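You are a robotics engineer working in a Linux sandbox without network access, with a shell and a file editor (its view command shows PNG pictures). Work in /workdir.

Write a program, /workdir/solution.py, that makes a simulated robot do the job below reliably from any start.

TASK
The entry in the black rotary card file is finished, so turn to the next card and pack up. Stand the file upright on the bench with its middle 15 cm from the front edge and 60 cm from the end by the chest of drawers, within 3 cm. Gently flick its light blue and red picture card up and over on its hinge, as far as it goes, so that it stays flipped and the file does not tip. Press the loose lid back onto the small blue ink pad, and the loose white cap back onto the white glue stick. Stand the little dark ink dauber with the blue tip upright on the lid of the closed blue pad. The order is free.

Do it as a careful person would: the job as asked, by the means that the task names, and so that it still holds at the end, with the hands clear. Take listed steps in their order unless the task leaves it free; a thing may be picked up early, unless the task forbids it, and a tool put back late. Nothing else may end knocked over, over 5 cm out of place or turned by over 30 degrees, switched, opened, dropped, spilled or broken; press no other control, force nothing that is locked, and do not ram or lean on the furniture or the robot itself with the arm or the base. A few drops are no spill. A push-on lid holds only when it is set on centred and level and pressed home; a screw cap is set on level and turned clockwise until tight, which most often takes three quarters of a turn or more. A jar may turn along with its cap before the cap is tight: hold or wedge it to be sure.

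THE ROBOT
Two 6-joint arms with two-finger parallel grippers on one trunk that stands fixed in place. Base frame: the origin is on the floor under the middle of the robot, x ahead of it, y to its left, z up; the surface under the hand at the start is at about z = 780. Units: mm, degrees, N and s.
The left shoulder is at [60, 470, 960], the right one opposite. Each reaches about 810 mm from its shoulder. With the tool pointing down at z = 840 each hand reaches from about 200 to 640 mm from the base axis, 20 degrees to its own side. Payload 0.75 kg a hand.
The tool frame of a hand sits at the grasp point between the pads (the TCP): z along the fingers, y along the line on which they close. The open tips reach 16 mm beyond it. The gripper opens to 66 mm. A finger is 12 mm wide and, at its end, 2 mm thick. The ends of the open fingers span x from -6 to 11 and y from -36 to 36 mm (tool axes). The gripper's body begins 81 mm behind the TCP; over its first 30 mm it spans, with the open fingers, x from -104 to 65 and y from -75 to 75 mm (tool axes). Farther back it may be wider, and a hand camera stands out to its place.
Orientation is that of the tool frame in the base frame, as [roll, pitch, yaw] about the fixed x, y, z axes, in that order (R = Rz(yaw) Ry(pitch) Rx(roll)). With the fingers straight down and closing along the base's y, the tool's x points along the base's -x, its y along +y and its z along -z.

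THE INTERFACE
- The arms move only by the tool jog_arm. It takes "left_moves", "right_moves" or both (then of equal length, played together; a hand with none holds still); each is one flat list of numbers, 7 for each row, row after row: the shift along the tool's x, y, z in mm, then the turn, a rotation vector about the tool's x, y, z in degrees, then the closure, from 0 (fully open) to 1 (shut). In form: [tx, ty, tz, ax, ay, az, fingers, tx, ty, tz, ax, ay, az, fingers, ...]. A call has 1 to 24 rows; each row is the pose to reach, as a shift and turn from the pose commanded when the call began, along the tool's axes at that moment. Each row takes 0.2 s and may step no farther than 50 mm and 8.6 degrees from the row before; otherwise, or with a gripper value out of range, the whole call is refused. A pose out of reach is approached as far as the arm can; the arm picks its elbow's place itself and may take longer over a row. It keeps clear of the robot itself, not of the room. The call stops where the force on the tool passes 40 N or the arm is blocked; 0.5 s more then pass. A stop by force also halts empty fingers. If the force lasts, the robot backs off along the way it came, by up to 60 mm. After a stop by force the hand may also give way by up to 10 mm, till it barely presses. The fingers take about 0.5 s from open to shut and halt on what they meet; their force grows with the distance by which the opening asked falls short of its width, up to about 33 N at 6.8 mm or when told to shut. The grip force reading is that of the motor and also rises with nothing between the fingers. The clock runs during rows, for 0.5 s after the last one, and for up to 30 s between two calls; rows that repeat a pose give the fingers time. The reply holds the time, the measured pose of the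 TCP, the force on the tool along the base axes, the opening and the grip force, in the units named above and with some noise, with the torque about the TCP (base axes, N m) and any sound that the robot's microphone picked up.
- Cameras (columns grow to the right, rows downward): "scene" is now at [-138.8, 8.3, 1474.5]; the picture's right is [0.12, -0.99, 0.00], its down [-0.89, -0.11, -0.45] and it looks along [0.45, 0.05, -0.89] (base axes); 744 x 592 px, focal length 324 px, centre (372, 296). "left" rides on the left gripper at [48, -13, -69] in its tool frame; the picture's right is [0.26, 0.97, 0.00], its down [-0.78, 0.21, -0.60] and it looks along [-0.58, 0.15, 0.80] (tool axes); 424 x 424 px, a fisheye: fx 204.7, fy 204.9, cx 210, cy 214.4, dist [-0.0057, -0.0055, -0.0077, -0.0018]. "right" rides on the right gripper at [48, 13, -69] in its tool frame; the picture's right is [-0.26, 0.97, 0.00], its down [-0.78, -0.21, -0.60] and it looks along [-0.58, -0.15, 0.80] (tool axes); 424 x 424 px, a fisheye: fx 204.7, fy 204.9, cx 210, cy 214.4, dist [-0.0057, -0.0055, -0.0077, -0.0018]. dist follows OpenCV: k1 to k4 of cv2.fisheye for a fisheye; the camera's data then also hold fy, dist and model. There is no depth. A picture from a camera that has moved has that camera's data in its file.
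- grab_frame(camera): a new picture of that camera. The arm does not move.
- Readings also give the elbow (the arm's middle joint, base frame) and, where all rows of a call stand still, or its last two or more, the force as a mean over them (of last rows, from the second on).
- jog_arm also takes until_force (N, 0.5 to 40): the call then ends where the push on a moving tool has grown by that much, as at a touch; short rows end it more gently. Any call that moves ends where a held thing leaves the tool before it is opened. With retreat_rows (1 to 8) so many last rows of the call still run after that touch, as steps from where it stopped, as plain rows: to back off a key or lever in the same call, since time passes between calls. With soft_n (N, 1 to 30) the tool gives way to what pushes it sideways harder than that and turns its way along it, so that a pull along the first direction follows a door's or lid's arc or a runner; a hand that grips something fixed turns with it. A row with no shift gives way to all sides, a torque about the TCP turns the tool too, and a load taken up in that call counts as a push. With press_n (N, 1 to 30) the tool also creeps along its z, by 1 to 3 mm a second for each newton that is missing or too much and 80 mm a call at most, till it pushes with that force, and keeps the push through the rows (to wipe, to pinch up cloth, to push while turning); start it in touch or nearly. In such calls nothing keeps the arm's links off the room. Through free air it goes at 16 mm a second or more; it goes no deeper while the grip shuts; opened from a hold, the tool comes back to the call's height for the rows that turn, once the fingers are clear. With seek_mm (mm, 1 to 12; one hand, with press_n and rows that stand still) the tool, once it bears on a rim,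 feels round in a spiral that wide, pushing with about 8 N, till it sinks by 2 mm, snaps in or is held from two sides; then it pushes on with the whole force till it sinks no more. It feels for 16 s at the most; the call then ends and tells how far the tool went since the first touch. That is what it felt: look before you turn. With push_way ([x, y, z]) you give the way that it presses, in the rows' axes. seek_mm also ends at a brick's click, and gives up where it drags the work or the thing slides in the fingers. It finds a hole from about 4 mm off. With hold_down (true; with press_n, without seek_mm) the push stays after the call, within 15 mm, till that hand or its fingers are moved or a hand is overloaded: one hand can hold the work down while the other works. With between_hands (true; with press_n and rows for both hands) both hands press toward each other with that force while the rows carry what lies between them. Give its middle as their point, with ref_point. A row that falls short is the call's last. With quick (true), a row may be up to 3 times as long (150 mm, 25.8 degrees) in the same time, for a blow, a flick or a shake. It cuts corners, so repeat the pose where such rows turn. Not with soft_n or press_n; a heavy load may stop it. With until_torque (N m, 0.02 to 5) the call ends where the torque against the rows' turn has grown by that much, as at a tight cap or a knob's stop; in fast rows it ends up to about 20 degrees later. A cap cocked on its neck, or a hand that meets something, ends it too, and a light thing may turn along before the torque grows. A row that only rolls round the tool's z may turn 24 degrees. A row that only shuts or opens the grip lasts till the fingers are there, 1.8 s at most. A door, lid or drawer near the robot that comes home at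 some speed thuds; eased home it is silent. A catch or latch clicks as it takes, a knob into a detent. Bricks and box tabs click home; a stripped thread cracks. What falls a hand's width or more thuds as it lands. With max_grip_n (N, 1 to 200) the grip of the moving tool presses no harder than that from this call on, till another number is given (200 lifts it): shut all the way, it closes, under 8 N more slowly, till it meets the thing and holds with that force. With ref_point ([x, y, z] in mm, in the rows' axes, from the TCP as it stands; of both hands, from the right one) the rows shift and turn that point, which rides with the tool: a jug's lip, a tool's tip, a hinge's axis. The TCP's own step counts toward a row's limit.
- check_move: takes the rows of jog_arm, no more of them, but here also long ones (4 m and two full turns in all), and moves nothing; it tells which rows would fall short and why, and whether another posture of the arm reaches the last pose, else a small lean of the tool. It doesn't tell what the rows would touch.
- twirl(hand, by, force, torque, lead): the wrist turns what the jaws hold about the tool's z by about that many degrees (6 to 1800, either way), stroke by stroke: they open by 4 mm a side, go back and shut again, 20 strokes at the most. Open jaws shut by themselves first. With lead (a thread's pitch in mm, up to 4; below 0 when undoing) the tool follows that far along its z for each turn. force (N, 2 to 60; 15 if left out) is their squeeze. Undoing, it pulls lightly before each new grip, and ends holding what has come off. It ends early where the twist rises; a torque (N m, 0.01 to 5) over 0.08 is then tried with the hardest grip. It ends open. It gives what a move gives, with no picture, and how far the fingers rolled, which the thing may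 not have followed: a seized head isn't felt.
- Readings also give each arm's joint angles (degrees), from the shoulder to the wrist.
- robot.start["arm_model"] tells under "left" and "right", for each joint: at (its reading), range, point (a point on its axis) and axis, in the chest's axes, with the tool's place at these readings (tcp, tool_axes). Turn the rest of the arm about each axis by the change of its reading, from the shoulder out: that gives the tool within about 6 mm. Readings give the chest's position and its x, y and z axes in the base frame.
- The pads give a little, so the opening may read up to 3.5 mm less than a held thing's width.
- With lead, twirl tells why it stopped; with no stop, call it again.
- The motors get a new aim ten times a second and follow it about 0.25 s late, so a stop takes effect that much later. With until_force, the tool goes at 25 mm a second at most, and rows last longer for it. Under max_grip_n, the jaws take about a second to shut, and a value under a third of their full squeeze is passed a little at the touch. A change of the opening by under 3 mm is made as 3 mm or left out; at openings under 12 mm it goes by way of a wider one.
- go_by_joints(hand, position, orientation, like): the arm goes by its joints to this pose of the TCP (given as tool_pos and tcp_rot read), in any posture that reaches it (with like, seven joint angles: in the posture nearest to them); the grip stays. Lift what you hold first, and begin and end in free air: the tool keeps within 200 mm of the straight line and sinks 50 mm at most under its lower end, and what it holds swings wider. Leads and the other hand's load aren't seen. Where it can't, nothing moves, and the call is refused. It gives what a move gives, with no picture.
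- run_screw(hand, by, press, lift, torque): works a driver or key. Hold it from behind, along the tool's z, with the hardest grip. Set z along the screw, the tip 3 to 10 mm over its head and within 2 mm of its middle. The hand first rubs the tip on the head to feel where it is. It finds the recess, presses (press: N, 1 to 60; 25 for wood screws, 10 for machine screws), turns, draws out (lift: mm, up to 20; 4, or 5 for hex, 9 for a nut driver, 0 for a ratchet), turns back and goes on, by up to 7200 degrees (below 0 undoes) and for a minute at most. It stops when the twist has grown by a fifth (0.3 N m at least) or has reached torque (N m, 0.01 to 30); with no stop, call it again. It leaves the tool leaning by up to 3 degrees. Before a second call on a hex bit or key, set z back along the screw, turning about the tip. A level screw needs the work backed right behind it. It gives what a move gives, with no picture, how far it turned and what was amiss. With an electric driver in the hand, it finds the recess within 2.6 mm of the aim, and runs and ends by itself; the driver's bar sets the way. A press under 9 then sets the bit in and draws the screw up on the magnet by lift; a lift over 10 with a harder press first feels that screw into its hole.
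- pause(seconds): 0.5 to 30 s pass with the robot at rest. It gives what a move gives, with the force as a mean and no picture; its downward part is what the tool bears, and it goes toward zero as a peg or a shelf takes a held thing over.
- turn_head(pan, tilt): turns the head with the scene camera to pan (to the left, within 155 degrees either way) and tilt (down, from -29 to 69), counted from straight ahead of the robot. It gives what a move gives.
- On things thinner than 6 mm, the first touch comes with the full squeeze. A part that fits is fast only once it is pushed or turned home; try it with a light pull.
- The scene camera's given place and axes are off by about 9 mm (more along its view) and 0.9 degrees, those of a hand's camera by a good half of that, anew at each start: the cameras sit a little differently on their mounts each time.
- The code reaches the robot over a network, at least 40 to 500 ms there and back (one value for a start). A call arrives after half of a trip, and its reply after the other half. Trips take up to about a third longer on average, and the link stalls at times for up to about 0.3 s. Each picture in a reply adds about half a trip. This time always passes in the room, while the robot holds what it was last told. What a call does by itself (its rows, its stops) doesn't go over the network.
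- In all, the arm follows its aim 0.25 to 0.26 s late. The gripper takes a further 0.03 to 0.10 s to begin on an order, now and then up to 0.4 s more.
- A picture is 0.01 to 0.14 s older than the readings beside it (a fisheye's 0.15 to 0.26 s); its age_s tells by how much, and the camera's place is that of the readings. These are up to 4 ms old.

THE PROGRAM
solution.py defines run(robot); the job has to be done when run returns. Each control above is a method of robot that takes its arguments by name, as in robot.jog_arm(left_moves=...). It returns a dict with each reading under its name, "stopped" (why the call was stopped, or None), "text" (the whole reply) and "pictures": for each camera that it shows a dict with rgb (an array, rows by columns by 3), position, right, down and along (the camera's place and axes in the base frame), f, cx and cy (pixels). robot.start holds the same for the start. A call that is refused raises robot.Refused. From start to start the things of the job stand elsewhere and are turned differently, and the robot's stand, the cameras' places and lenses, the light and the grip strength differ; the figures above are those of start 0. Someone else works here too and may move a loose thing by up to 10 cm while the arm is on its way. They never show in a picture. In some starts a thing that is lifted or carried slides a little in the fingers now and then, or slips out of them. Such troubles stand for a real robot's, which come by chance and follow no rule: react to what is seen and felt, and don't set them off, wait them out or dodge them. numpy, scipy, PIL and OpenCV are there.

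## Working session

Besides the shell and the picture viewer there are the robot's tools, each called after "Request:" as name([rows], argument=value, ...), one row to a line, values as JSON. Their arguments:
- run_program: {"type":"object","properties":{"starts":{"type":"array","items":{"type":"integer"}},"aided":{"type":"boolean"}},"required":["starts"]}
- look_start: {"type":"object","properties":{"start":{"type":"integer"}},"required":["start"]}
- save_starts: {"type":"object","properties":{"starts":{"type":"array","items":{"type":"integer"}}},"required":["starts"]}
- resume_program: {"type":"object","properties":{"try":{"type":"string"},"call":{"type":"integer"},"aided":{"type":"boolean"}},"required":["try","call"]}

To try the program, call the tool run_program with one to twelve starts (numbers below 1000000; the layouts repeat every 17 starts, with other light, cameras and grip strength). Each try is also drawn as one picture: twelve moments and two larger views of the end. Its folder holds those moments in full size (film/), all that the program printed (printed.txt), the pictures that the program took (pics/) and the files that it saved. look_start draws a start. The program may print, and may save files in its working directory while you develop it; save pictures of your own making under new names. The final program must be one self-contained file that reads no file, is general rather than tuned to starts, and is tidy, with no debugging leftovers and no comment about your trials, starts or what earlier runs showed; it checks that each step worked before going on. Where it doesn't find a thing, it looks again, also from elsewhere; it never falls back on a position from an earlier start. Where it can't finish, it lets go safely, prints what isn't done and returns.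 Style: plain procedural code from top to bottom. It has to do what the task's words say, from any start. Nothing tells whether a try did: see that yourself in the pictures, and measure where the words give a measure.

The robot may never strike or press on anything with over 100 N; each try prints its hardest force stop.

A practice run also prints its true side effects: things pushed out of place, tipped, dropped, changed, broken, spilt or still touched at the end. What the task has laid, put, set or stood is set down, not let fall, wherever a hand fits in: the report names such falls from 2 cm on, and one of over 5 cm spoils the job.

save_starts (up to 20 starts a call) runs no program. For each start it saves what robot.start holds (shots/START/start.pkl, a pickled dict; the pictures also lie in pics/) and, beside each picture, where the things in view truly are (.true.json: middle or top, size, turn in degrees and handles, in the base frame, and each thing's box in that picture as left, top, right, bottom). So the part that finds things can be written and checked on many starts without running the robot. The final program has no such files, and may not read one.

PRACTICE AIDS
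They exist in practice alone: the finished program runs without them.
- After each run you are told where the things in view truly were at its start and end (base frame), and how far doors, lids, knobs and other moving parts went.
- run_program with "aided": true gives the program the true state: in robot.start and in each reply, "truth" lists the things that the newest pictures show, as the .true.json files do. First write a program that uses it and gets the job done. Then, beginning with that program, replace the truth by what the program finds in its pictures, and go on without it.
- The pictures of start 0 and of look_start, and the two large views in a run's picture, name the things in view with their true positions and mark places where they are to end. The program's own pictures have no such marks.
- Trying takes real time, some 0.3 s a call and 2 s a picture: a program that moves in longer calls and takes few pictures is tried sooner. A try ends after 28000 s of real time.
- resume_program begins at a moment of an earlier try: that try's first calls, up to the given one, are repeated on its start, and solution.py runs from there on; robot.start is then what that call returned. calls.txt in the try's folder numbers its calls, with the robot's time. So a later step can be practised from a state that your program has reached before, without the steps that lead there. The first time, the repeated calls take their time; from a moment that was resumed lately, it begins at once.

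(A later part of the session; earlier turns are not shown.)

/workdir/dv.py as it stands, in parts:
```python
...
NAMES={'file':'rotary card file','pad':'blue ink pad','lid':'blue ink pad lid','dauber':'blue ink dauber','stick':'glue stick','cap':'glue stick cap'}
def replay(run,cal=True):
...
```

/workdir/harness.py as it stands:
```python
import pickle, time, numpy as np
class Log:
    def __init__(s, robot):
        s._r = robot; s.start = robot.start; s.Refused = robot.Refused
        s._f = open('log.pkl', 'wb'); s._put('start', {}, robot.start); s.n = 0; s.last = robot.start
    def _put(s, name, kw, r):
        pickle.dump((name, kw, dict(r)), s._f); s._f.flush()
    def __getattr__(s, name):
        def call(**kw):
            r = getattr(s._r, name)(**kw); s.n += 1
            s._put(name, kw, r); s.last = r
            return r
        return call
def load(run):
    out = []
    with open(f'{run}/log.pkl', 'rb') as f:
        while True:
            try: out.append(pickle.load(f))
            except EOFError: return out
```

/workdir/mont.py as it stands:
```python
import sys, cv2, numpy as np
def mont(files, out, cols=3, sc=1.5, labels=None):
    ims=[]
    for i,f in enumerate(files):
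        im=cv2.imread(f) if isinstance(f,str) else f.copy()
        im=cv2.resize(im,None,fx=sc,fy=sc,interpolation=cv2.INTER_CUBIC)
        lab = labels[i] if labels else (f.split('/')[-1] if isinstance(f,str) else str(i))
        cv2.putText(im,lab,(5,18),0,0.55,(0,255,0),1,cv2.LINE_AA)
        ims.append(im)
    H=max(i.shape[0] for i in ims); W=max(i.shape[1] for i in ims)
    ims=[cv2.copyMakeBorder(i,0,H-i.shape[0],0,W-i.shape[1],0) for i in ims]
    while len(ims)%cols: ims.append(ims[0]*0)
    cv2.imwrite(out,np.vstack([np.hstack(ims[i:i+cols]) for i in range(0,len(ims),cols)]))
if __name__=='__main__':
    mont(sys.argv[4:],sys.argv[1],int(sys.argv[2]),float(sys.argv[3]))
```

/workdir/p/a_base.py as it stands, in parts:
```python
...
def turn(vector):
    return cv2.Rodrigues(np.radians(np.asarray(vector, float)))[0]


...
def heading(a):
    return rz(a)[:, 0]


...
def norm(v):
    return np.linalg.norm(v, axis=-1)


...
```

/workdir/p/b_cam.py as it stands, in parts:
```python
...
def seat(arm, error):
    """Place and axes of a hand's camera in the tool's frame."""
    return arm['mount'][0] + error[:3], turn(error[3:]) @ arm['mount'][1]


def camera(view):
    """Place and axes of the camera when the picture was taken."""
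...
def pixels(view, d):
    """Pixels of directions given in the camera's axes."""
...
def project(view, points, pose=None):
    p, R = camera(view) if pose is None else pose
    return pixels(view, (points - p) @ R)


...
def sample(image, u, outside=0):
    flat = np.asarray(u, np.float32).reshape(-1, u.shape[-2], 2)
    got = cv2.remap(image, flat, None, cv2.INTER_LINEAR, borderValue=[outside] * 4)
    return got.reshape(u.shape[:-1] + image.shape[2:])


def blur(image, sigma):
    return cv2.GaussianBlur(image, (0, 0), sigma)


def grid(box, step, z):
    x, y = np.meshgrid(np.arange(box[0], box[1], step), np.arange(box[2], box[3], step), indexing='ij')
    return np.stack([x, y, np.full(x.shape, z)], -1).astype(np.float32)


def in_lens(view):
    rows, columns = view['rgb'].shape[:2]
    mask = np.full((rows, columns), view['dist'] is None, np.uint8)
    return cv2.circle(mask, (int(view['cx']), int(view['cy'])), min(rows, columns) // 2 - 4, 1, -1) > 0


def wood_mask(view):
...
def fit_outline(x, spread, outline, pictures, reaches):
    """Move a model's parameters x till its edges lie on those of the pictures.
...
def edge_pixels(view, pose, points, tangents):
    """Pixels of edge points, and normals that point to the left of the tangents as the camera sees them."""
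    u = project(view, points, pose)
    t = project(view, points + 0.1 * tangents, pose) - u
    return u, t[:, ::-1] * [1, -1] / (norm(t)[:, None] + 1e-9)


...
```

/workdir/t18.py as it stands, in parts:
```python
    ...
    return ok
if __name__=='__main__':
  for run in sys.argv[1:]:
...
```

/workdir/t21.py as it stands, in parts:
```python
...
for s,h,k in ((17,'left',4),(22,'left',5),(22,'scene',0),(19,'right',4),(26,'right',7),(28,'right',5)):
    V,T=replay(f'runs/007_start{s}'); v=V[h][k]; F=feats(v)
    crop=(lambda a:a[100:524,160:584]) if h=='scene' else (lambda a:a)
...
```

View /workdir/v/a.png

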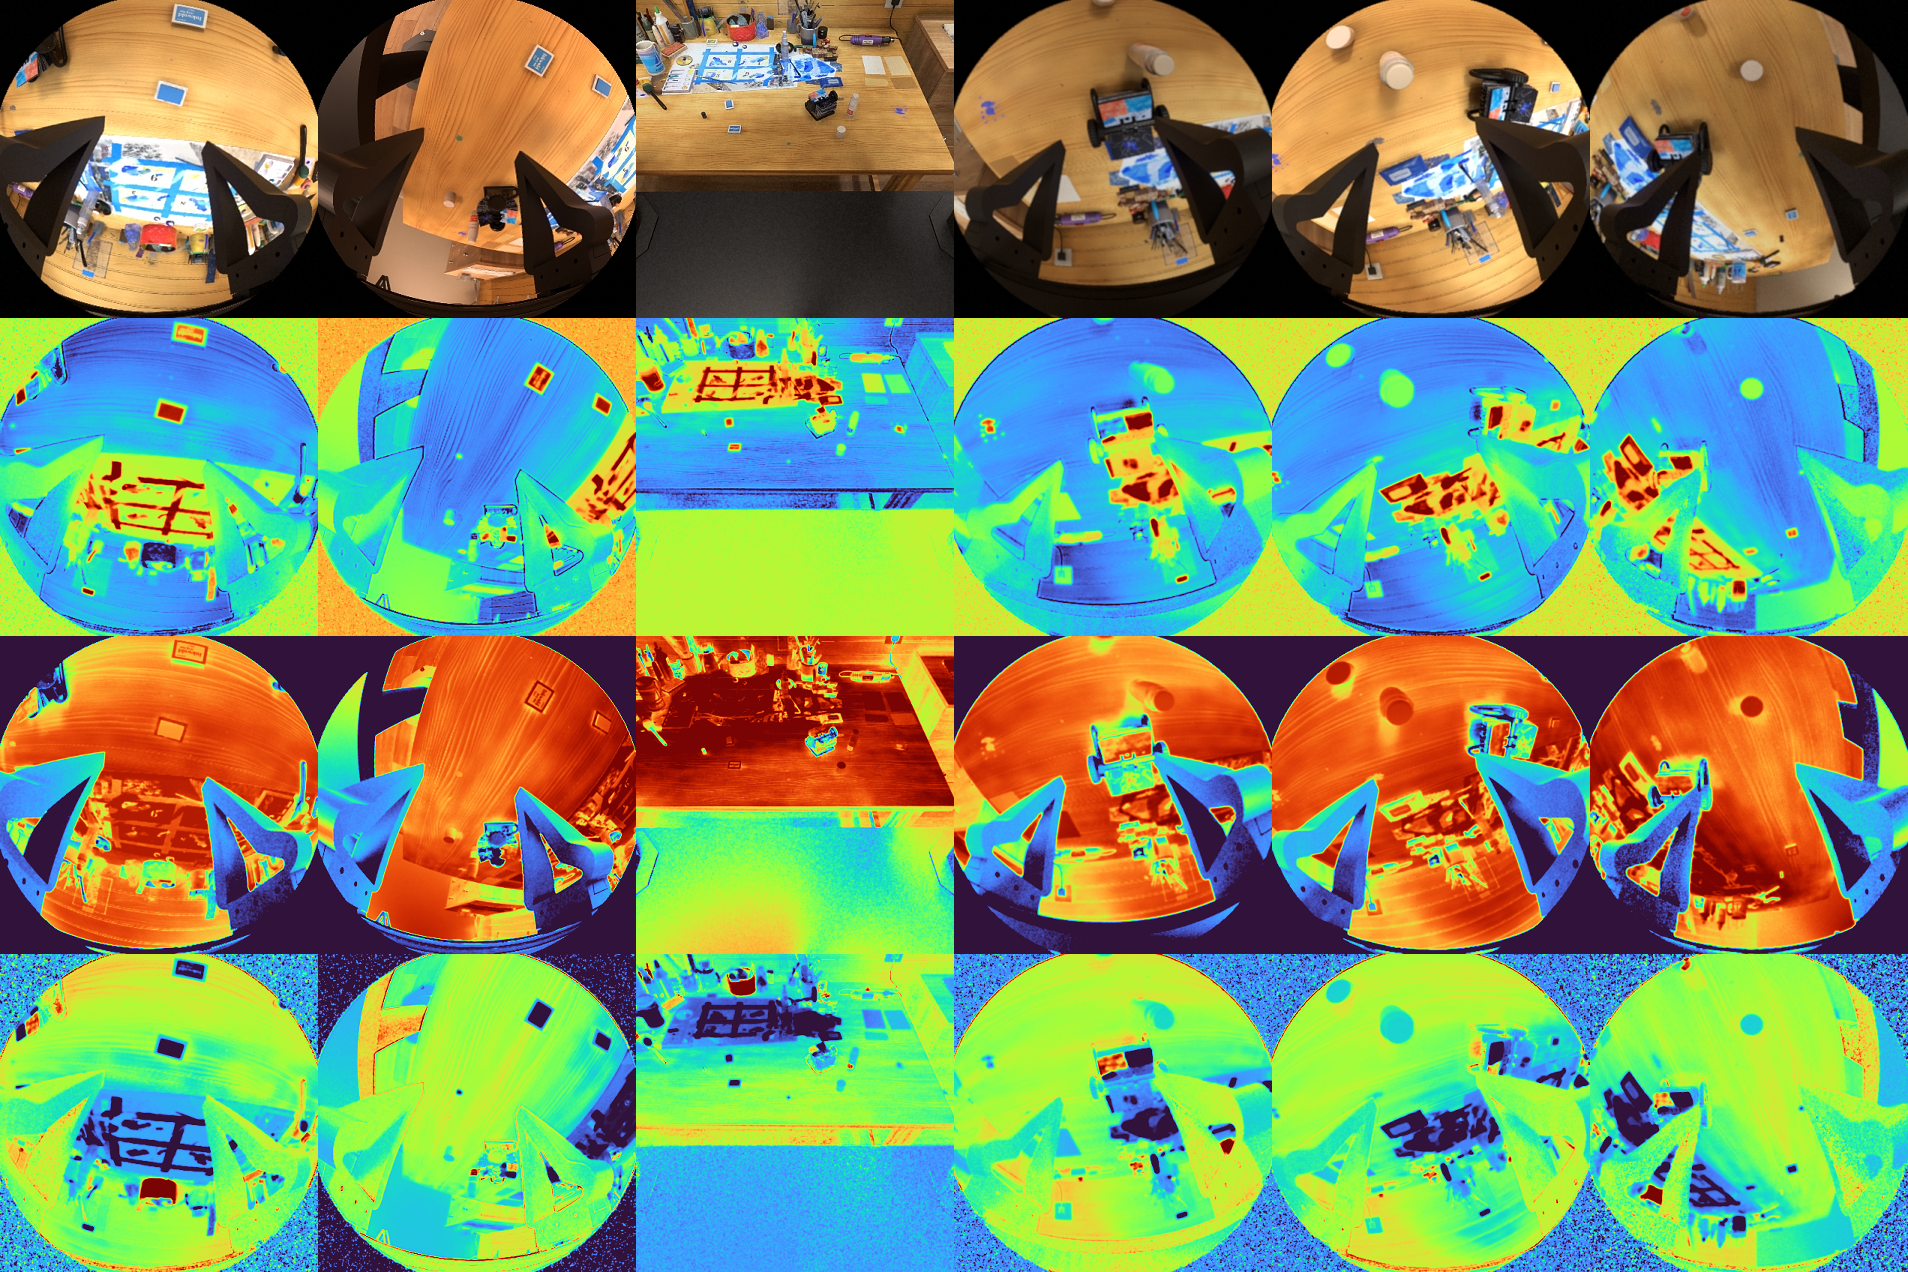

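```bash
cd /workdir; cat > p/b_see.py <<'E'


# ---------------------------------------------------------------- what the pictures show

WOOD, PALE, BLUE, RED, DARK, NAVY = range(6)


def ramp(x, low, high):
    return np.clip((x - low) / (high - low), 0, 1)


def finger_sections(width, depths):
    """Corners of both fingers' cross sections at these distances from the tips: [finger, section, corner, xyz]."""
    d = np.array(depths, float)[:, None]
    x = np.array([-2, -2, 7.9, 7.9]) + d * [-0.36, -0.36, 0.2, 0.2]
    y = width / 2 + np.array([0, 2, 2, 0]) + d * [0.1, 0.44, 0.44, 0.1]
    return np.array([np.stack([x, s * y, 16.3 - d + 0 * x], -1) for s in (-1, 1)])


def cover(mask, u):
    cv2.fillConvexPoly(mask, cv2.convexHull(np.round(u).reshape(-1, 2).astype(np.int32)), 0)


def unhidden(view):
    """Pixels that are inside the lens's circle and not hidden by the fingers."""
    mask = in_lens(view).astype(np.uint8)
    if view['hand'] in SIDE:
        a = W[view['hand']]
        sections = finger_sections(view['width'], np.linspace(0, 90, 10))
        sections[:, 4:, 1:3, 0] += 12
        for finger in project(view, sections, seat(a, a['error'][6:12])):
            for k in range(len(finger) - 1):
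                cover(mask, finger[k:k + 2])
    return cv2.erode(mask, np.ones((7, 7), np.uint8)).astype(np.float32)


def read_colours(view):
    """Each pixel's colour against that of the wood around it, and its share in the colours that tell the things apart."""
    if 'shares' not in view:
        level = np.log(blur(view['rgb'].astype(np.float32), 0.6) + 4)
        wood = wood_mask(view) > 0
        usual = around = np.median(level[wood] if wood.any() else level.reshape(-1, 3), 0)
        for sigma in (40, 16):
            r, g, b = np.moveaxis(level - around, 2, 0)
            like = (wood & (np.abs(b - r) < 0.25) & (np.abs(g) < 0.6)).astype(np.float32)
            around = (blur(level * like[..., None], sigma) + 0.02 * around) / (blur(like, sigma)[..., None] + 0.02)
        r, g, b = np.moveaxis(level - around, 2, 0)
        dark, blue, cool = ramp(np.minimum(-g, 0.7 - b), 0.55, 0.9), ramp(b - r, 0.9, 1.3), ramp(b - r, 0.15, 0.35)
        red = ramp(r - g, 0.08, 0.22)
        lit = np.stack([(1 - cool) * (1 - red), cool * (1 - blue), blue, red], -1) * (1 - dark[..., None])
        view['shares'] = np.dstack([lit, dark, dark * blue]).astype(np.float32)
        view['level'], view['clear'] = level - usual, unhidden(view)
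    return view['shares']


def from_above(views, points):
    """Mean colour shares of points in the room, nearer views counting more, and how well each point is seen."""
    total, seen = 0, 0
    for view in views:
        shares = read_colours(view)
        p, R = camera(view)
        d = points - p.astype(np.float32)
        u = pixels(view, d @ R.astype(np.float32))
        far = norm(d)
        weight = sample(view['clear'], u) * ramp(-d[..., 2] / far, 0.4, 0.7) * (view['f'] / far) ** 2
        total = total + np.stack([sample(shares[..., k], u) for k in range(6)], -1) * weight[..., None]
        seen = seen + weight
    return total / (seen[..., None] + 1e-6), seen


def bench_edges(views):
    """The bench's front edge and its right end, each as the bearing of its inward normal and its offset along that."""
    points = grid([120, 640, -800, 800], 2, BENCH)
    steps = np.zeros((2,) + points.shape[:2])
    for view in views:
        wood = read_colours(view)[..., WOOD]
        p, R = camera(view)
        u = project(view, points)
        light, clear = sample(view['level'][..., 1], u), sample(view['clear'], u) * (norm(points - p) < 2 * (p[2] - BENCH))
        wood = sample(wood * ramp(view['level'][..., 1], -0.8, -0.5), u)
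        for k in (0, 1):
            rise = ramp(np.roll(light, -1, k) - np.roll(light, 1, k), 0.05, 0.45)
            steps[k] += rise * np.roll(wood, -3, k) * np.roll(clear, -4, k) * np.roll(clear, 4, k)
    edges = []
    for k, part in enumerate((points[..., 0] < 450, points[..., 1] < -250)):
        part = part & (steps[k] > 0)
        best = 0, 0, 0
        for angle in 90 * k + np.arange(-10, 10, 0.1):
            votes = np.histogram(points[part] @ heading(angle), 2000, (-1000, 1000), weights=steps[k][part])[0]
            votes = np.convolve(votes, [1, 2, 3, 2, 1], 'same') / 4.5
            best = max(best, (votes.max(), angle, votes.argmax() - 999.5))
        edges.append(best)
    return edges


# colour, height, inner and outer radius, share from which it counts, share that is usual
PATTERNS = {
    'file': ((RED, 67, 0, 9, 0.1, 0.5), (BLUE, 67, 18, 42, 0.03, 0.1), (DARK, 60, 35, 65, 0.1, 0.25)),
    'stick': ((PALE, 103, 0, 11, 0.3, 0.8), (PALE, 80, 0, 11, 0.3, 0.8), (PALE, 55, 0, 11, 0.2, 0.7), (-PALE, 103, 22, 30, 0.3, 0.75)),
    'cap': ((PALE, 34, 0, 14, 0.4, 0.9), (PALE, 17, 0, 12, 0.4, 0.9), (-PALE, 25, 25, 32, 0.4, 0.85), (WOOD, 25, 25, 32, 0.2, 0.6)),
    'pad': ((BLUE, 13, 0, 12, 0.6, 0.95), (-BLUE, 13, 25, 32, 0.6, 0.95), (PALE, 8, 15, 27, 0.05, 0.2), (WOOD, 5, 33, 40, 0.2, 0.6)),
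    'lid': ((BLUE, 11, 0, 13, 0.2, 0.55), (-BLUE, 11, 26, 32, 0.6, 0.95), (PALE, 11, 15, 27, 0.05, 0.2), (WOOD, 5, 33, 40, 0.2, 0.6)),
    'dauber': ((DARK, 24, 0, 6, 0.3, 0.85), (DARK, 12, 0, 6, 0.3, 0.85), (NAVY, 26, 0, 6, 0.05, 0.4), (-DARK, 18, 18, 26, 0.6, 0.95))}


def pattern_map(name, views, box, floor=BENCH, step=2.5):
    """How well the colours about each point of a box fit a thing that stands there."""
    margin, score, layers = 70, 1, {}
    box = np.add(box, [-margin, margin, -margin, margin])
    for colour, z, inner, outer, least, usual in PATTERNS[name]:
        if z not in layers:
            layers[z] = from_above(views, grid(box, step, floor + z))
        shares, seen = layers[z]
        n = int(outer / step) + 1
        radius = np.hypot(*np.mgrid[-n:n + 1, -n:n + 1]) * step
        ring = ((radius >= inner) & (radius <= outer)).astype(np.float32)
        seen = ramp(seen, 0, 0.05)
        known = cv2.filter2D(seen, -1, ring / ring.sum())
        share = cv2.filter2D(shares[..., abs(colour)] * seen, -1, ring / ring.sum()) / np.maximum(known, 1e-3)
        share = 1 - share if colour < 0 else share
        score = score * ramp(known, 0.3, 0.6) * ramp(share, least, usual) * (0.9 + 0.1 * share)
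    n = int(margin / step)
    return score[n:-n, n:-n], grid(box, step, floor)[n:-n, n:-n]
E
cat > t22.py <<'E'
exec(open('dv.py').read())
for s in sys.argv[1:]:
    V,T=replay(f'runs/007_start{s}'); ox,oy=W['o']; t=time.time()
    print(s,230+ox,-550+oy,*[np.array(bench_edges(vs)).ravel() for vs in (V['scene'],V['left'][:7],V['right'][:7])],round(time.time()-t,1))
E
python t22.py 17 18 19 20 21 22 >a.txt & python t22.py 23 24 25 26 27 28 > b.txt; wait; cat a.txt b.txt
```

```text
17 230.0 -550.0 [ 601.80    0.10  241.50  191.75   90.00 -537.50] [ 160.88    0.70  416.50    0.00   99.90 -311.50] [ 114.43   -1.20  192.50  479.85   88.90 -551.50] 4.2
18 230.0 -500.0 [ 579.62   -0.70  246.50  191.65   90.00 -491.50] [ 118.56    0.10  192.50    0.00   99.90 -999.50] [ 126.93    0.10  179.50  607.90   90.00 -499.50] 4.0
19 230.0 -550.0 [ 618.00   -0.60  249.50  185.23   88.90 -563.50] [ 147.33    1.20  432.50    1.09   81.10 -162.50] [ 102.37    0.10  187.50  426.71   88.70 -547.50] 4.0
20 280.0 -500.0 [ 564.93    0.40  269.50  176.89   90.70 -487.50] [ 136.96    0.20  183.50    2.26   80.60 -188.50] [ 248.64    0.10  275.50  570.72   90.00 -499.50] 4.1
21 230.0 -500.0 [ 573.65   -0.80  224.50  214.40   90.00 -491.50] [ 134.87   -0.10  433.50    0.31   83.70 -226.50] [ 105.75   -0.20  183.50  534.83   88.90 -501.50] 4.1
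22 280.0 -550.0 [ 595.22    0.10  293.50  163.00   90.00 -543.50] [ 230.23   -2.00  261.50    0.12   82.50 -208.50] [ 225.78    0.10  283.50  464.34   90.00 -547.50] 4.0
23 230.0 -550.0 [ 565.64   -0.60  242.50  174.97   88.80 -538.50] [ 147.11    1.70  424.50    0.41   80.40 -170.50] [ 108.63   -1.30  193.50  464.78   88.70 -548.50] 4.2
24 230.0 -500.0 [ 571.28    0.20  222.50  201.48   90.00 -493.50] [ 127.29    3.60  441.50    0.17   80.00 -186.50] [ 134.45    0.10  183.50  601.71   90.00 -501.50] 4.2
25 230.0 -500.0 [ 562.67    0.90  234.50  188.82   91.10 -491.50] [ 163.20    1.20  429.50    0.95   92.70 -275.50] [ 135.31    0.10  181.50  571.58   90.00 -497.50] 4.2
26 230.0 -450.0 [ 543.71    0.10  223.50  207.17   90.00 -447.50] [ 111.48    0.60  448.50    0.00   99.90 -375.50] [ 119.03    0.10  179.50  681.38   90.00 -449.50] 4.1
27 230.0 -550.0 [ 566.76   -0.50  235.50  186.14   90.00 -515.50] [ 121.22    0.20  185.50    0.02   99.90 -337.50] [ 136.86    0.10  173.50  423.26   90.00 -543.50] 4.1
28 230.0 -550.0 [ 581.59   -0.80  242.50  190.37   89.00 -539.50] [ 114.97    0.70  428.50    0.62   87.30 -245.50] [ 133.32    0.10  181.50  471.98   90.00 -551.50] 4.0
```

```bash
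cd /workdir; cat > t23.py <<'E'
exec(open('dv.py').read())
for s in sys.argv[1:]:
    V,T=replay(f'runs/007_start{s}'); ox,oy=W['o']; t=time.time()
    for h,vs in (('scene',V['scene']),('left',V['left'][:7]),('right',V['right'][:7])):
        out=''
        for n in PATTERNS:
            box=[250+ox,660+ox,-530+oy if h!='left' else -250,560+oy if h!='right' else 350]
            S,P=pattern_map(n,vs,box); c=np.array(vs[-1]['T'][NAMES[n]]['centre'])
            d=norm(P[...,:2]-c[:2]); near=d<(40 if n!='file' else 70)
            if n in('pad','lid'):
                o=np.array(vs[-1]['T'][NAMES['lid' if n=='pad' else 'pad']]['centre']); do=norm(P[...,:2]-o[:2])<40
            else: do=d<0
            F=S*~near*~do; k=np.unravel_index(F.argmax(),F.shape)
            out+=f" {n} {S[near].max() if near.any() else -1:5.2f}/{F.max():.2f}"+(f"({P[k][0]-ox:.0f},{P[k][1]-oy:.0f})" if F.max()>0.25 else '')+(f"[{S[do].max():.2f}]" if do.any() else '')
        print(s,h[0],out)
    print(round(time.time()-t,1))
E
python t23.py 17 18 19 20 21 22 >a.txt & python t23.py 23 24 25 26 27 28 > b.txt; wait; cat a.txt b.txt
```

```text
17 s  file  0.86/0.00 stick  0.79/0.96(345,-148) cap  0.94/0.66(595,-265) pad  0.96/0.73(502,-405)[0.96] lid  0.96/0.94(502,-408)[0.96] dauber  0.57/0.00
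17 l  file  0.86/0.00 stick  0.00/0.57(580,40) cap  0.91/0.52(538,-248) pad  0.94/0.23[0.94] lid  0.94/0.55(632,-202)[0.94] dauber  0.83/0.02
17 r  file  0.86/0.00 stick  0.97/0.98(385,-182) cap  0.99/0.68(580,-285) pad  0.90/0.30(652,-215)[0.94] lid  0.94/0.90(495,-430)[0.93] dauber  0.00/0.00
7.1
18 s  file  0.87/0.00 stick  0.90/0.96(352,-150) cap  0.92/0.92(520,-130) pad  0.92/0.96(430,248)[0.95] lid  0.95/0.95(430,248)[0.92] dauber  0.00/0.79(490,472)
18 l  file  0.86/0.06 stick  0.98/0.60(502,-95) cap  0.97/0.42(590,-238) pad  0.95/0.18[0.95] lid  0.95/0.55(658,-180)[0.94] dauber  0.94/0.00
18 r  file  0.86/0.00 stick  0.96/0.97(378,-188) cap  0.99/0.85(505,-148) pad  0.00/0.47(490,-418)[0.94] lid  0.94/0.90(490,-422)[0.00] dauber -1.00/0.07
6.9
19 s  file  0.86/0.00 stick  0.77/0.97(358,-165) cap  0.90/0.66(525,-150) pad  0.96/0.89(560,238)[0.96] lid  0.96/0.94(560,238)[0.95] dauber  0.97/0.03
19 l  file  0.86/0.00 stick  0.94/0.48(595,40) cap  0.94/0.67(495,-155) pad  0.94/0.09[0.94] lid  0.94/0.20[0.94] dauber  0.94/0.01
19 r  file  0.86/0.00 stick  0.98/0.97(388,-180) cap  0.99/0.68(492,-145) pad  0.77/0.25[0.95] lid  0.95/0.90(500,-428)[0.94] dauber  0.00/0.01
7.1
20 s  file  0.84/0.00 stick  0.98/0.95(320,-148) cap  0.94/0.80(450,-335) pad  0.96/0.68(475,-398)[0.95] lid  0.95/0.91(478,-402)[0.96] dauber  0.95/0.47(588,90)
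20 l  file  0.86/0.00 stick -1.00/0.56(625,145) cap  0.97/0.11 pad  0.95/0.37(650,-180)[0.94] lid  0.94/0.59(652,-190)[0.94] dauber  0.94/0.15
20 r  file  0.85/0.00 stick  0.99/0.85(365,-185) cap  1.00/0.70(445,-350) pad  0.54/0.36(642,-198)[0.94] lid  0.94/0.89(490,-420)[0.66] dauber  0.00/0.13
6.9
21 s  file  0.87/0.00 stick  0.94/0.96(328,-155) cap  0.97/0.79(472,-202) pad  0.95/0.71(475,-410)[0.96] lid  0.95/0.93(478,-412)[0.94] dauber  0.35/0.00
21 l  file  0.85/0.00 stick  0.96/0.82(458,-158) cap  0.96/0.61(478,-228) pad  0.94/0.35(652,-205)[0.94] lid  0.94/0.56(652,-212)[0.94] dauber  0.96/0.03
21 r  file  0.85/0.00 stick  0.99/0.98(388,-192) cap  1.00/0.86(472,-215) pad  0.00/0.40(650,-212)[0.94] lid  0.94/0.90(495,-432)[0.00] dauber -1.00/0.00
7.0
22 s  file  0.86/0.00 stick  0.98/0.95(345,-152) cap  0.89/0.76(575,-245) pad  0.95/0.68(505,-410)[0.96] lid  0.96/0.94(508,-412)[0.95] dauber  0.00/0.00
22 l  file  0.87/0.04 stick  0.00/0.68(655,238) cap  0.95/0.70(348,-195) pad  0.95/0.08[0.94] lid  0.94/0.70(515,222)[0.94] dauber  0.94/0.00
22 r  file  0.85/0.00 stick  0.98/0.66(250,-100) cap  0.99/0.71(482,-225) pad  0.66/0.38(492,-415)[0.94] lid  0.94/0.90(495,-418)[0.95] dauber  0.00/0.00
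6.8
23 s  file  0.86/0.00 stick  0.98/0.96(348,-152) cap  0.92/0.86(495,-305) pad  0.97/0.63(500,-412)[0.97] lid  0.96/0.94(502,-415)[0.97] dauber  0.14/0.03
23 l  file  0.86/0.00 stick -1.00/0.63(595,42) cap  0.89/0.29(625,10) pad  0.95/0.24[0.94] lid  0.94/0.50(645,-195)[0.94] dauber  0.93/0.02
23 r  file  0.86/0.00 stick  0.99/0.99(385,-180) cap  0.99/0.88(495,-320) pad  0.95/0.41(652,-212)[0.94] lid  0.94/0.89(495,-430)[0.94] dauber  0.00/0.00
7.1
24 s  file  0.86/0.00 stick  0.98/0.89(365,-158) cap  0.86/0.76(505,-190) pad  0.94/0.71(488,-408)[0.96] lid  0.96/0.94(490,-410)[0.94] dauber  0.30/0.01
24 l  file  0.85/0.00 stick  0.98/0.62(618,248) cap  0.96/0.72(445,-200) pad  0.93/0.35(652,-182)[0.94] lid  0.94/0.60(652,-190)[0.93] dauber  0.95/0.00
24 r  file  0.87/0.00 stick  0.98/0.98(388,-188) cap  0.99/0.84(445,-190) pad  0.00/0.38(498,-420)[0.94] lid  0.94/0.90(500,-422)[0.00] dauber  0.00/0.01
6.9
25 s  file  0.86/0.07 stick  0.98/0.96(340,-145) cap  0.96/0.80(585,-372) pad  0.96/0.73(500,-398)[0.95] lid  0.95/0.93(500,-400)[0.96] dauber  0.71/0.02
25 l  file  0.87/0.00 stick -1.00/0.61(598,20) cap  0.85/0.18 pad  0.94/0.27(648,-188)[0.94] lid  0.93/0.56(648,-195)[0.94] dauber  0.95/0.01
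25 r  file  0.86/0.00 stick  0.99/0.97(380,-185) cap  0.99/0.87(498,-348) pad  0.95/0.33(648,-195)[0.94] lid  0.94/0.90(495,-418)[0.94] dauber -1.00/0.02
6.9
26 s  file  0.85/0.00 stick  0.98/0.96(330,-162) cap  0.97/0.86(420,-115) pad  0.96/0.77(485,-415)[0.96] lid  0.96/0.93(485,-418)[0.95] dauber  0.94/0.31(605,95)
26 l  file  0.85/0.00 stick  0.99/0.43(658,128) cap  0.97/0.79(445,-112) pad  0.94/0.43(658,-185)[0.94] lid  0.94/0.53(658,-190)[0.94] dauber  0.96/0.00
26 r  file  0.84/0.00 stick  0.98/0.80(380,-198) cap  1.00/0.83(435,-118) pad  0.00/0.38(642,-198)[0.93] lid  0.94/0.89(492,-420)[0.00] dauber -1.00/0.13
7.0
27 s  file  0.86/0.00 stick  0.98/0.96(340,-132) cap  0.93/0.90(498,-318) pad  0.94/0.45(490,-385)[0.96] lid  0.96/0.93(492,-388)[0.94] dauber  0.31/0.07
27 l  file  0.85/0.00 stick -1.00/0.57(590,50) cap  0.95/0.29(630,18) pad  0.94/0.19[0.94] lid  0.94/0.54(648,-185)[0.94] dauber  0.94/0.00
27 r  file  0.86/0.00 stick  0.98/0.84(368,-168) cap  0.99/0.75(498,-345) pad  0.35/0.44(635,-190)[0.95] lid  0.95/0.88(488,-410)[0.61] dauber  0.00/0.00
7.0
28 s  file  0.87/0.00 stick  0.98/0.96(348,-152) cap  0.93/0.80(462,-330) pad  0.95/0.68(502,-412)[0.96] lid  0.96/0.93(502,-415)[0.95] dauber  0.41/0.02
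28 l  file  0.87/0.00 stick -1.00/0.60(618,260) cap  0.90/0.29(630,5) pad  0.95/0.08[0.94] lid  0.94/0.20[0.94] dauber  0.95/0.00
28 r  file  0.86/0.00 stick  0.98/0.95(380,-175) cap  0.99/0.87(435,-330) pad  0.04/0.36(648,-202)[0.95] lid  0.95/0.89(495,-420)[0.93] dauber  0.00/0.06
6.9
```

```bash
cd /workdir; cat > t24.py <<'E'
exec(open('dv.py').read())
def look(v,c,half,n=300):
    p,R=camera(v); d=(c-p)/norm(c-p); r=np.cross(d,UP); r/=norm(r); u=np.cross(r,d)
    a=np.linspace(-half,half,n); g=c+a[None,:,None]*r-a[:,None,None]*u
    U=project(v,g).astype(np.float32); return cv2.remap(v['rgb'],U,None,cv2.INTER_CUBIC)[...,::-1]
if __name__=='__main__':
  ims=[]
  for n,h,z,half in (('stick','right',85,35),('pad','left',7,35),('cap','right',17,35),('lid','left',7,35)):
    got=[]
    for s in (17,20,24,26,23,25):
        V,T=replay(f'runs/007_start{s}')
        for v in V[h]:
            c=np.r_[v['T'][NAMES[n]]['centre'][:2],BENCH+z]; p,R=camera(v); u=project(v,c[None])[0]
            read_colours(v)
            el=(p[2]-c[2])/norm(c-p)
            if sample(v['clear'],project(v,c+np.array([[20,0,0],[-20,0,0],[0,20,0],[0,-20,0]]))).min()>0.9 and el<0.85: got.append((norm(c-p),s,look(v,c,half)))
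    got.sort(key=lambda g:g[0]); ims+=[g[2] for g in got[:6]]
  mont(ims,'v/a.png',6,1,['']*24)
E
python t24.py
```

```text
(no output)
```

View /workdir/v/a.png

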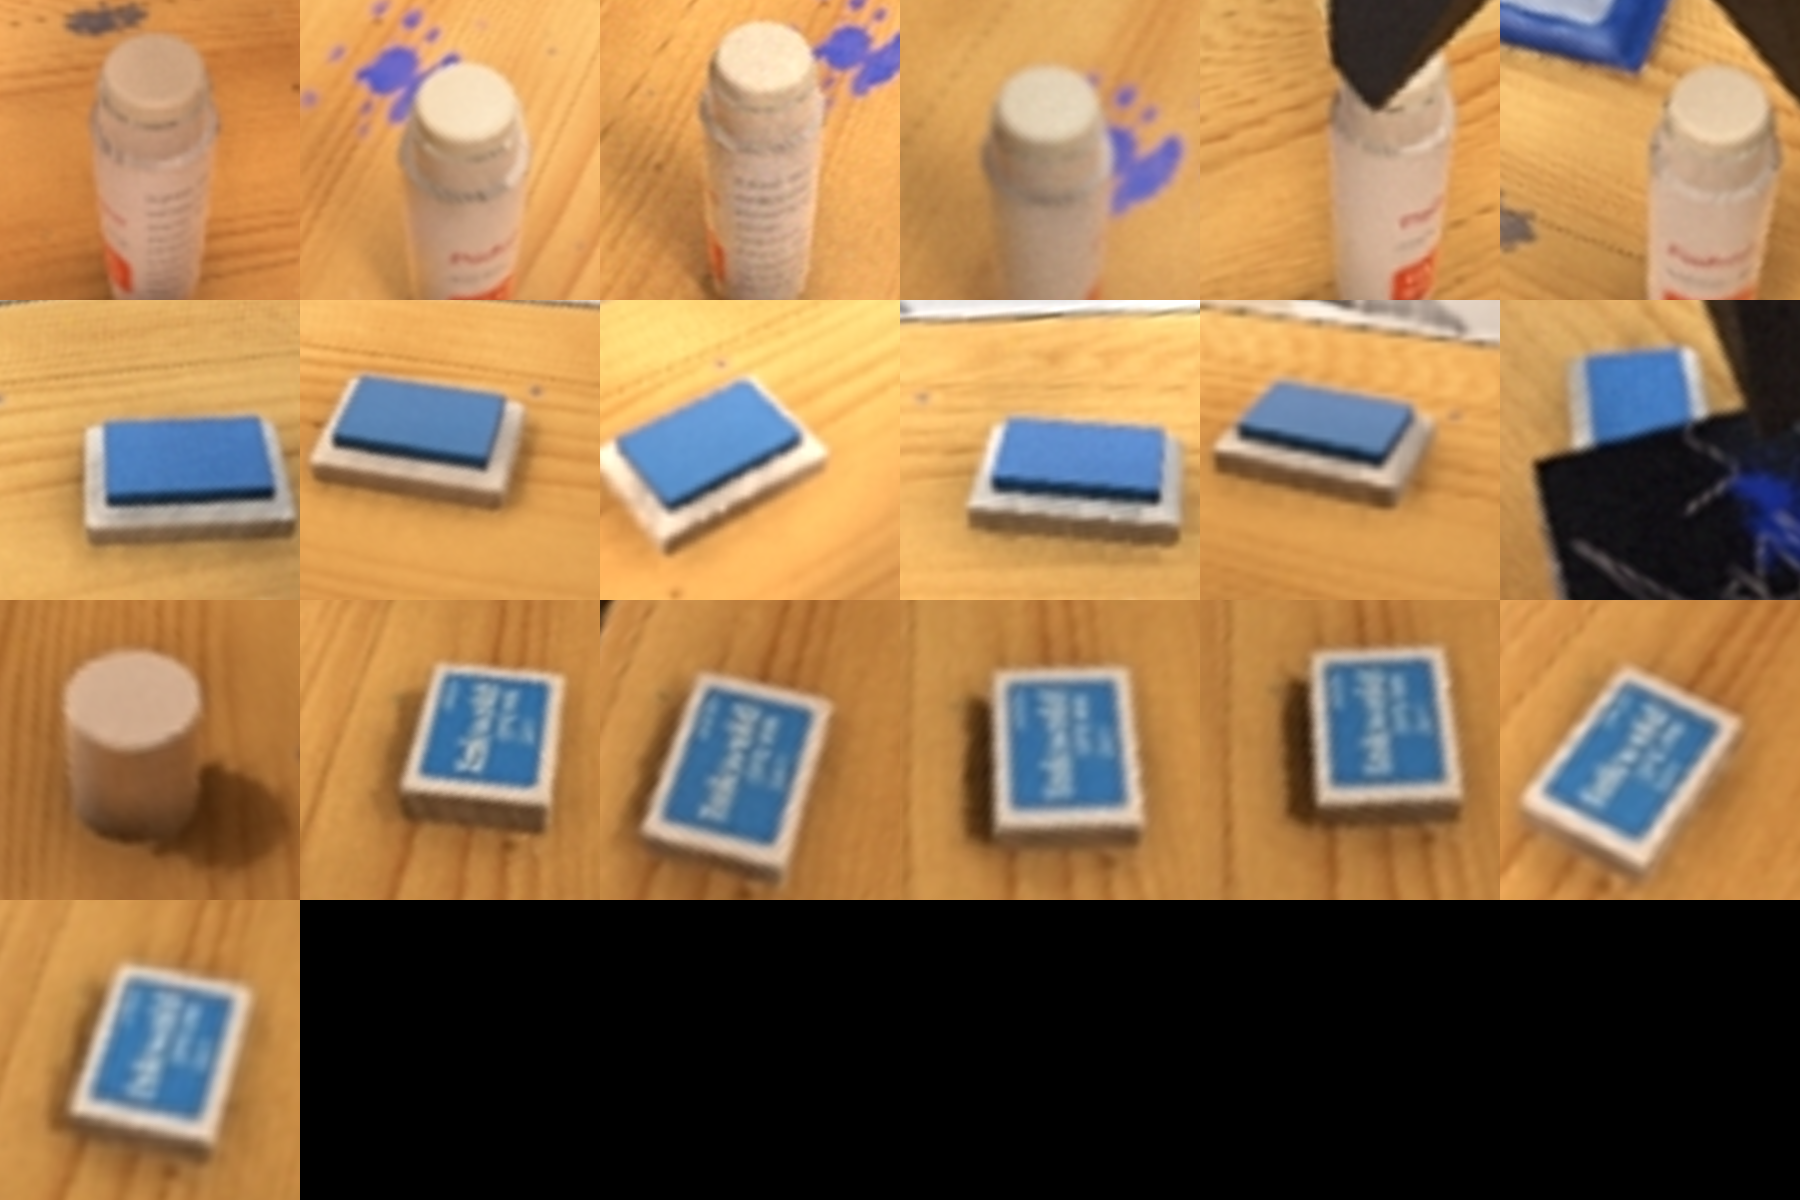

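```bash
cd /workdir; python - <<'E'
s=open('p/b_see.py').read()
s+='''

# ---------------------------------------------------------------- the things' shapes

def rings(*sizes):
    """Level circles, each given by radius and height."""
    return np.array([np.r_[r * heading(a)[:2], z] for r, z in sizes for a in range(0, 360, 10)])


def block(length, width, heights, corner=1.0):
    """Level rectangles with rounded corners."""
    return np.array([[np.sign(c) * (length / 2 - corner) + corner * c, np.sign(s) * (width / 2 - corner) + corner * s, z]
                     for z in heights for c, s, _ in map(heading, np.arange(15, 360, 30))])


def knob(side):
    return rings((19.8, side * 42.5), (19.8, side * 52))[:, ::-1] + AXLE


def patch(x0, x1, r0, r1):
    """A rectangle on the picture card, along the axle and out from it."""
    return np.array([[x, -r, 0] for x in (x0, x1) for r in (r0, r1)])


AXLE = np.array([0, 0, 60.0])

# weights of the red, green and blue levels, and the step that is usual at an edge
COOLER, BLUER, PALER, DARKER, LIGHTER, REDDER = (
    ((-1, 0, 1), 0.2), ((-1, 0, 1), 0.6), ((0, 0, 1), 0.2), ((-1, 0, 0), 0.7), ((0, 0.5, 0.5), 0.7), ((1, 0, -1), 0.6))

# convex parts of each thing: how it stands out from what lies around it, its corners, and whether it is on the hinge
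SHAPES = {
    'lid': ((BLUER, block(41, 27.5, [11], 2.5), 0), (COOLER, block(46, 33, [0, 11]), 0)),
    'pad': ((BLUER, block(38, 26, [7, 13], 0.3), 0), (COOLER, block(46, 33, [0, 7]), 0)),
    'cap': ((PALER, rings((16, 34)), 0), (COOLER, rings((16, 34), (16, 0)), 0)),
    'stick': ((PALER, rings((11, 106)), 0), (COOLER, rings((11, 106), (13, 100), (15, 85), (14.5, 0)), 0)),
    'dauber': ((DARKER, rings((8.5, 26), (8.5, 0)), 0),),
    'file': ((DARKER, knob(1), 0), (DARKER, knob(-1), 0), (REDDER, patch(0, 33, 27, 50), 1), (BLUER, patch(-33, 0, 27, 50), 1))}


def colour_image(view, weights):
    read_colours(view)
    return view['level'] @ np.array(weights, np.float32)


def moved(thing, x):
    """The thing shifted by x[:3], turned by x[3:6], and its card lifted by x[6]."""
    return dict(thing, p=thing['p'] + x[:3], R=turn(x[3:6]) @ thing['R'], lift=thing['lift'] + x[6])


def placed(thing, points, hinged=0):
    if hinged:
        points = points @ turn([-thing['lift'], 0, 0]).T + AXLE
    return thing['p'] + points @ thing['R'].T


def contour(corners, u):
    """Points along the outline of corners that show at the pixels u, and the outline's direction at each."""
    hull = cv2.convexHull(u.astype(np.float32), clockwise=False, returnPoints=False).ravel()
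    a, b = corners[hull], corners[np.roll(hull, -1)]
    length = np.r_[0, np.cumsum(norm(u[np.roll(hull, -1)] - u[hull]) + 1e-6)]
    n = int(np.clip(length[-1] / 3, 12, 90))
    at = (np.arange(n) + 0.5) / n * length[-1]
    k = np.searchsorted(length, at) - 1
    way = (b - a)[k]
    return a[k] + way * ((at - length[k]) / np.diff(length)[k])[:, None], way / (norm(way)[:, None] + 1e-9)


def fit_thing(thing, views, spread, reaches=(6, 3, 2)):
    """The thing moved till its outline fits the views, and how much of the outline was found."""
    pictures = [dict(view=view, pose=camera(view), image=colour_image(view, weights), rise=rise, clear=view['clear'], part=part)
                for view in views for (weights, rise), *part in SHAPES[thing['name']]]

    def outline(x, picture, used):
        now, (corners, hinged), view, pose = moved(thing, x), picture['part'], picture['view'], picture['pose']
        points, ways = used or contour(corners, project(view, placed(now, corners, hinged), pose))
        at = placed(now, points, hinged)
        u, normals = edge_pixels(view, pose, at, placed(now, points + ways, hinged) - at)
        return u, -normals, (points, ways)

    x, firmness, share = fit_outline(np.zeros(7), spread, outline, pictures, reaches)
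    return dict(moved(thing, x), share=share, doubt=np.sqrt(np.diag(np.linalg.inv(firmness))))


def standing(name, at, yaw=0, floor=BENCH):
    return dict(name=name, p=np.r_[at[:2], floor], R=rz(yaw), lift=12.0)
'''
open('p/b_see.py','w').write(s)
E
cat > t25.py <<'E'
exec(open('t24.py').read().split("if __name__")[0])
def overlay(v,th,half=35,n=300,zc=0):
    c=th['p']+UP*zc; im=np.ascontiguousarray(look(v,c,half,n)); p,R=camera(v); d=(c-p)/norm(c-p); r=np.cross(d,UP); r/=norm(r); u=np.cross(r,d)
    for k,(f,corners,hg) in enumerate(SHAPES[th['name']]):
        P=placed(th,contour(corners,project(v,placed(th,corners,hg)))[0],hg); P=p+(P-p)*(norm(c-p)/((P-p)@d))[:,None]-c
        for a,b in zip((P@r/half+1)*(n-1)/2,(1-P@u/half)*(n-1)/2): cv2.circle(im,(int(round(a)),int(round(b))),1,((0,255,0),(0,0,255),(0,255,255),(255,0,255))[k%4],-1)
    return im
def truth_thing(n,v,h):
    t=v['T'][NAMES[n]]; c=np.array(t['centre'],float)
    if n=='file': c+=10.5*heading(t['yaw']+90)
    return standing(n,c,t['yaw'])
def good_views(th,vs,maxd=230):
    out=[]
    for v in vs:
        read_colours(v); P=np.vstack([placed(th,c,hg) for _,c,hg in SHAPES[th['name']]])
        if sample(v['clear'],project(v,P)).mean()>0.8 and norm(camera(v)[0]-P.mean(0))<maxd: out.append(v)
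    return out
def start_fit(n,V,h):
    vs=V[h]; th=truth_thing(n,vs[-1],h); c=th['p']
    if n=='dauber': vs=[v for v in vs if norm(truth_thing(n,v,h)['p']-c)<3]
    if n=='file':
        S,P=pattern_map(n,vs[:7],[c[0]-70,c[0]+70,c[1]-70,c[1]+70]); m=(S>S.max()*0.97); at=P[m].mean(0)-th['R']@[16,-38,0]
    else:
        S,P=pattern_map(n,good_views(th,vs,400),[c[0]-30,c[0]+30,c[1]-30,c[1]+30]); m=(S>S.max()*0.97); at=P[m].mean(0)
    th['p'][:2]=at[:2]; gv=good_views(th,vs)
    return (fit_thing(th,gv,[10,10,0.7,0.01,0.01,5,4],(14,8,4,2)) if gv else None),gv
if __name__=='__main__':
    ims=[]
    for s in sys.argv[1:]:
        V,T=replay(f'runs/007_start{s}')
        for n,h,zc,half in (('lid','left',6,35),('pad','left',6,35),('dauber','left',13,25),('cap','right',17,35),('stick','right',70,45),('file','left',60,75)):
            th,gv=start_fit(n,V,h)
            if th is None: ims.append(np.zeros((300,300,3),np.uint8)); continue
            print(s,n,len(gv),th['p']-truth_thing(n,gv[-1],h)['p'],'%.2f %.1f'%(th['share'],th['lift']),th['doubt'][[0,1,2,5,6]])
            ims.append(overlay(gv[-1],th,half,300,zc))
    mont(ims,'v/a.png',6,1,['']*len(ims))
E
python t25.py 17 20 24 26
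```

```text
17 lid 4 [-8.29 -5.24  0.23] 0.55 12.0 [ 0.10  0.10  0.39  0.30  4.00]
17 pad 4 [-8.25 -5.82  0.74] 0.40 12.0 [ 0.12  0.11  0.38  0.36  4.00]
17 dauber 3 [-6.69 -4.70 -0.70] 0.91 12.0 [ 0.17  0.18  0.43  4.76  4.00]
17 cap 3 [ 5.89 -9.37  0.02] 0.96 12.0 [ 0.09  0.09  0.32  3.23  4.00]
17 stick 4 [  2.80 -14.25  -0.82] 0.77 12.0 [ 0.16  0.10  0.36  4.06  4.00]
17 file 4 [-11.48  -9.81   1.44] 0.34 9.5 [ 0.18  0.15  0.32  0.24  0.56]
20 lid 3 [ 0.63  6.85  0.02] 0.56 12.0 [ 0.12  0.09  0.33  0.28  4.00]
20 pad 3 [ 0.92  9.09 -0.29] 0.49 12.0 [ 0.13  0.10  0.38  0.33  4.00]
20 dauber 3 [-0.75  6.60 -0.88] 0.93 12.0 [ 0.15  0.16  0.37  4.77  4.00]
20 cap 2 [-3.86  0.68 -0.01] 0.95 12.0 [ 0.09  0.09  0.33  3.34  4.00]
20 stick 5 [-4.07  0.16 -0.79] 0.77 12.0 [ 0.13  0.10  0.31  4.04  4.00]
20 file 3 [ 1.09 10.37 -1.22] 0.32 14.5 [ 0.29  0.20  0.43  0.36  0.69]
24 lid 4 [ 1.56  5.63 -0.30] 0.51 12.0 [ 0.12  0.10  0.36  0.33  4.00]
24 pad 3 [ 2.46  7.20 -0.36] 0.54 12.0 [ 0.18  0.17  0.52  0.50  4.00]
24 dauber 2 [-0.79  6.06 -0.11] 0.43 12.0 [ 0.37  0.28  0.67  4.91  4.00]
24 cap 5 [ 5.19 -1.76  0.23] 0.96 12.0 [ 0.09  0.10  0.37  3.64  4.00]
24 stick 7 [ 5.38 -2.36 -0.62] 0.71 12.0 [ 0.11  0.09  0.27  3.79  4.00]
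24 file 5 [ 0.18  9.91  0.32] 0.41 11.6 [ 0.14  0.14  0.38  0.20  0.75]
26 lid 2 [ 5.45  6.20  0.03] 0.54 12.0 [ 0.12  0.09  0.39  0.31  4.00]
26 pad 5 [ 4.47  8.07  0.42] 0.42 12.0 [ 0.11  0.09  0.30  0.33  4.00]
26 dauber 2 [ 3.29  6.53 -0.61] 0.63 12.0 [ 0.27  0.22  0.62  4.88  4.00]
26 cap 4 [-2.61  0.68 -0.37] 0.99 12.0 [ 0.09  0.09  0.44  3.26  4.00]
26 stick 4 [-2.90  0.12 -0.62] 0.63 12.0 [ 0.13  0.16  0.42  4.33  4.00]
26 file 5 [ 11.15   8.11   1.68] 0.32 6.2 [ 0.20  0.12  0.34  0.17  0.64]
```

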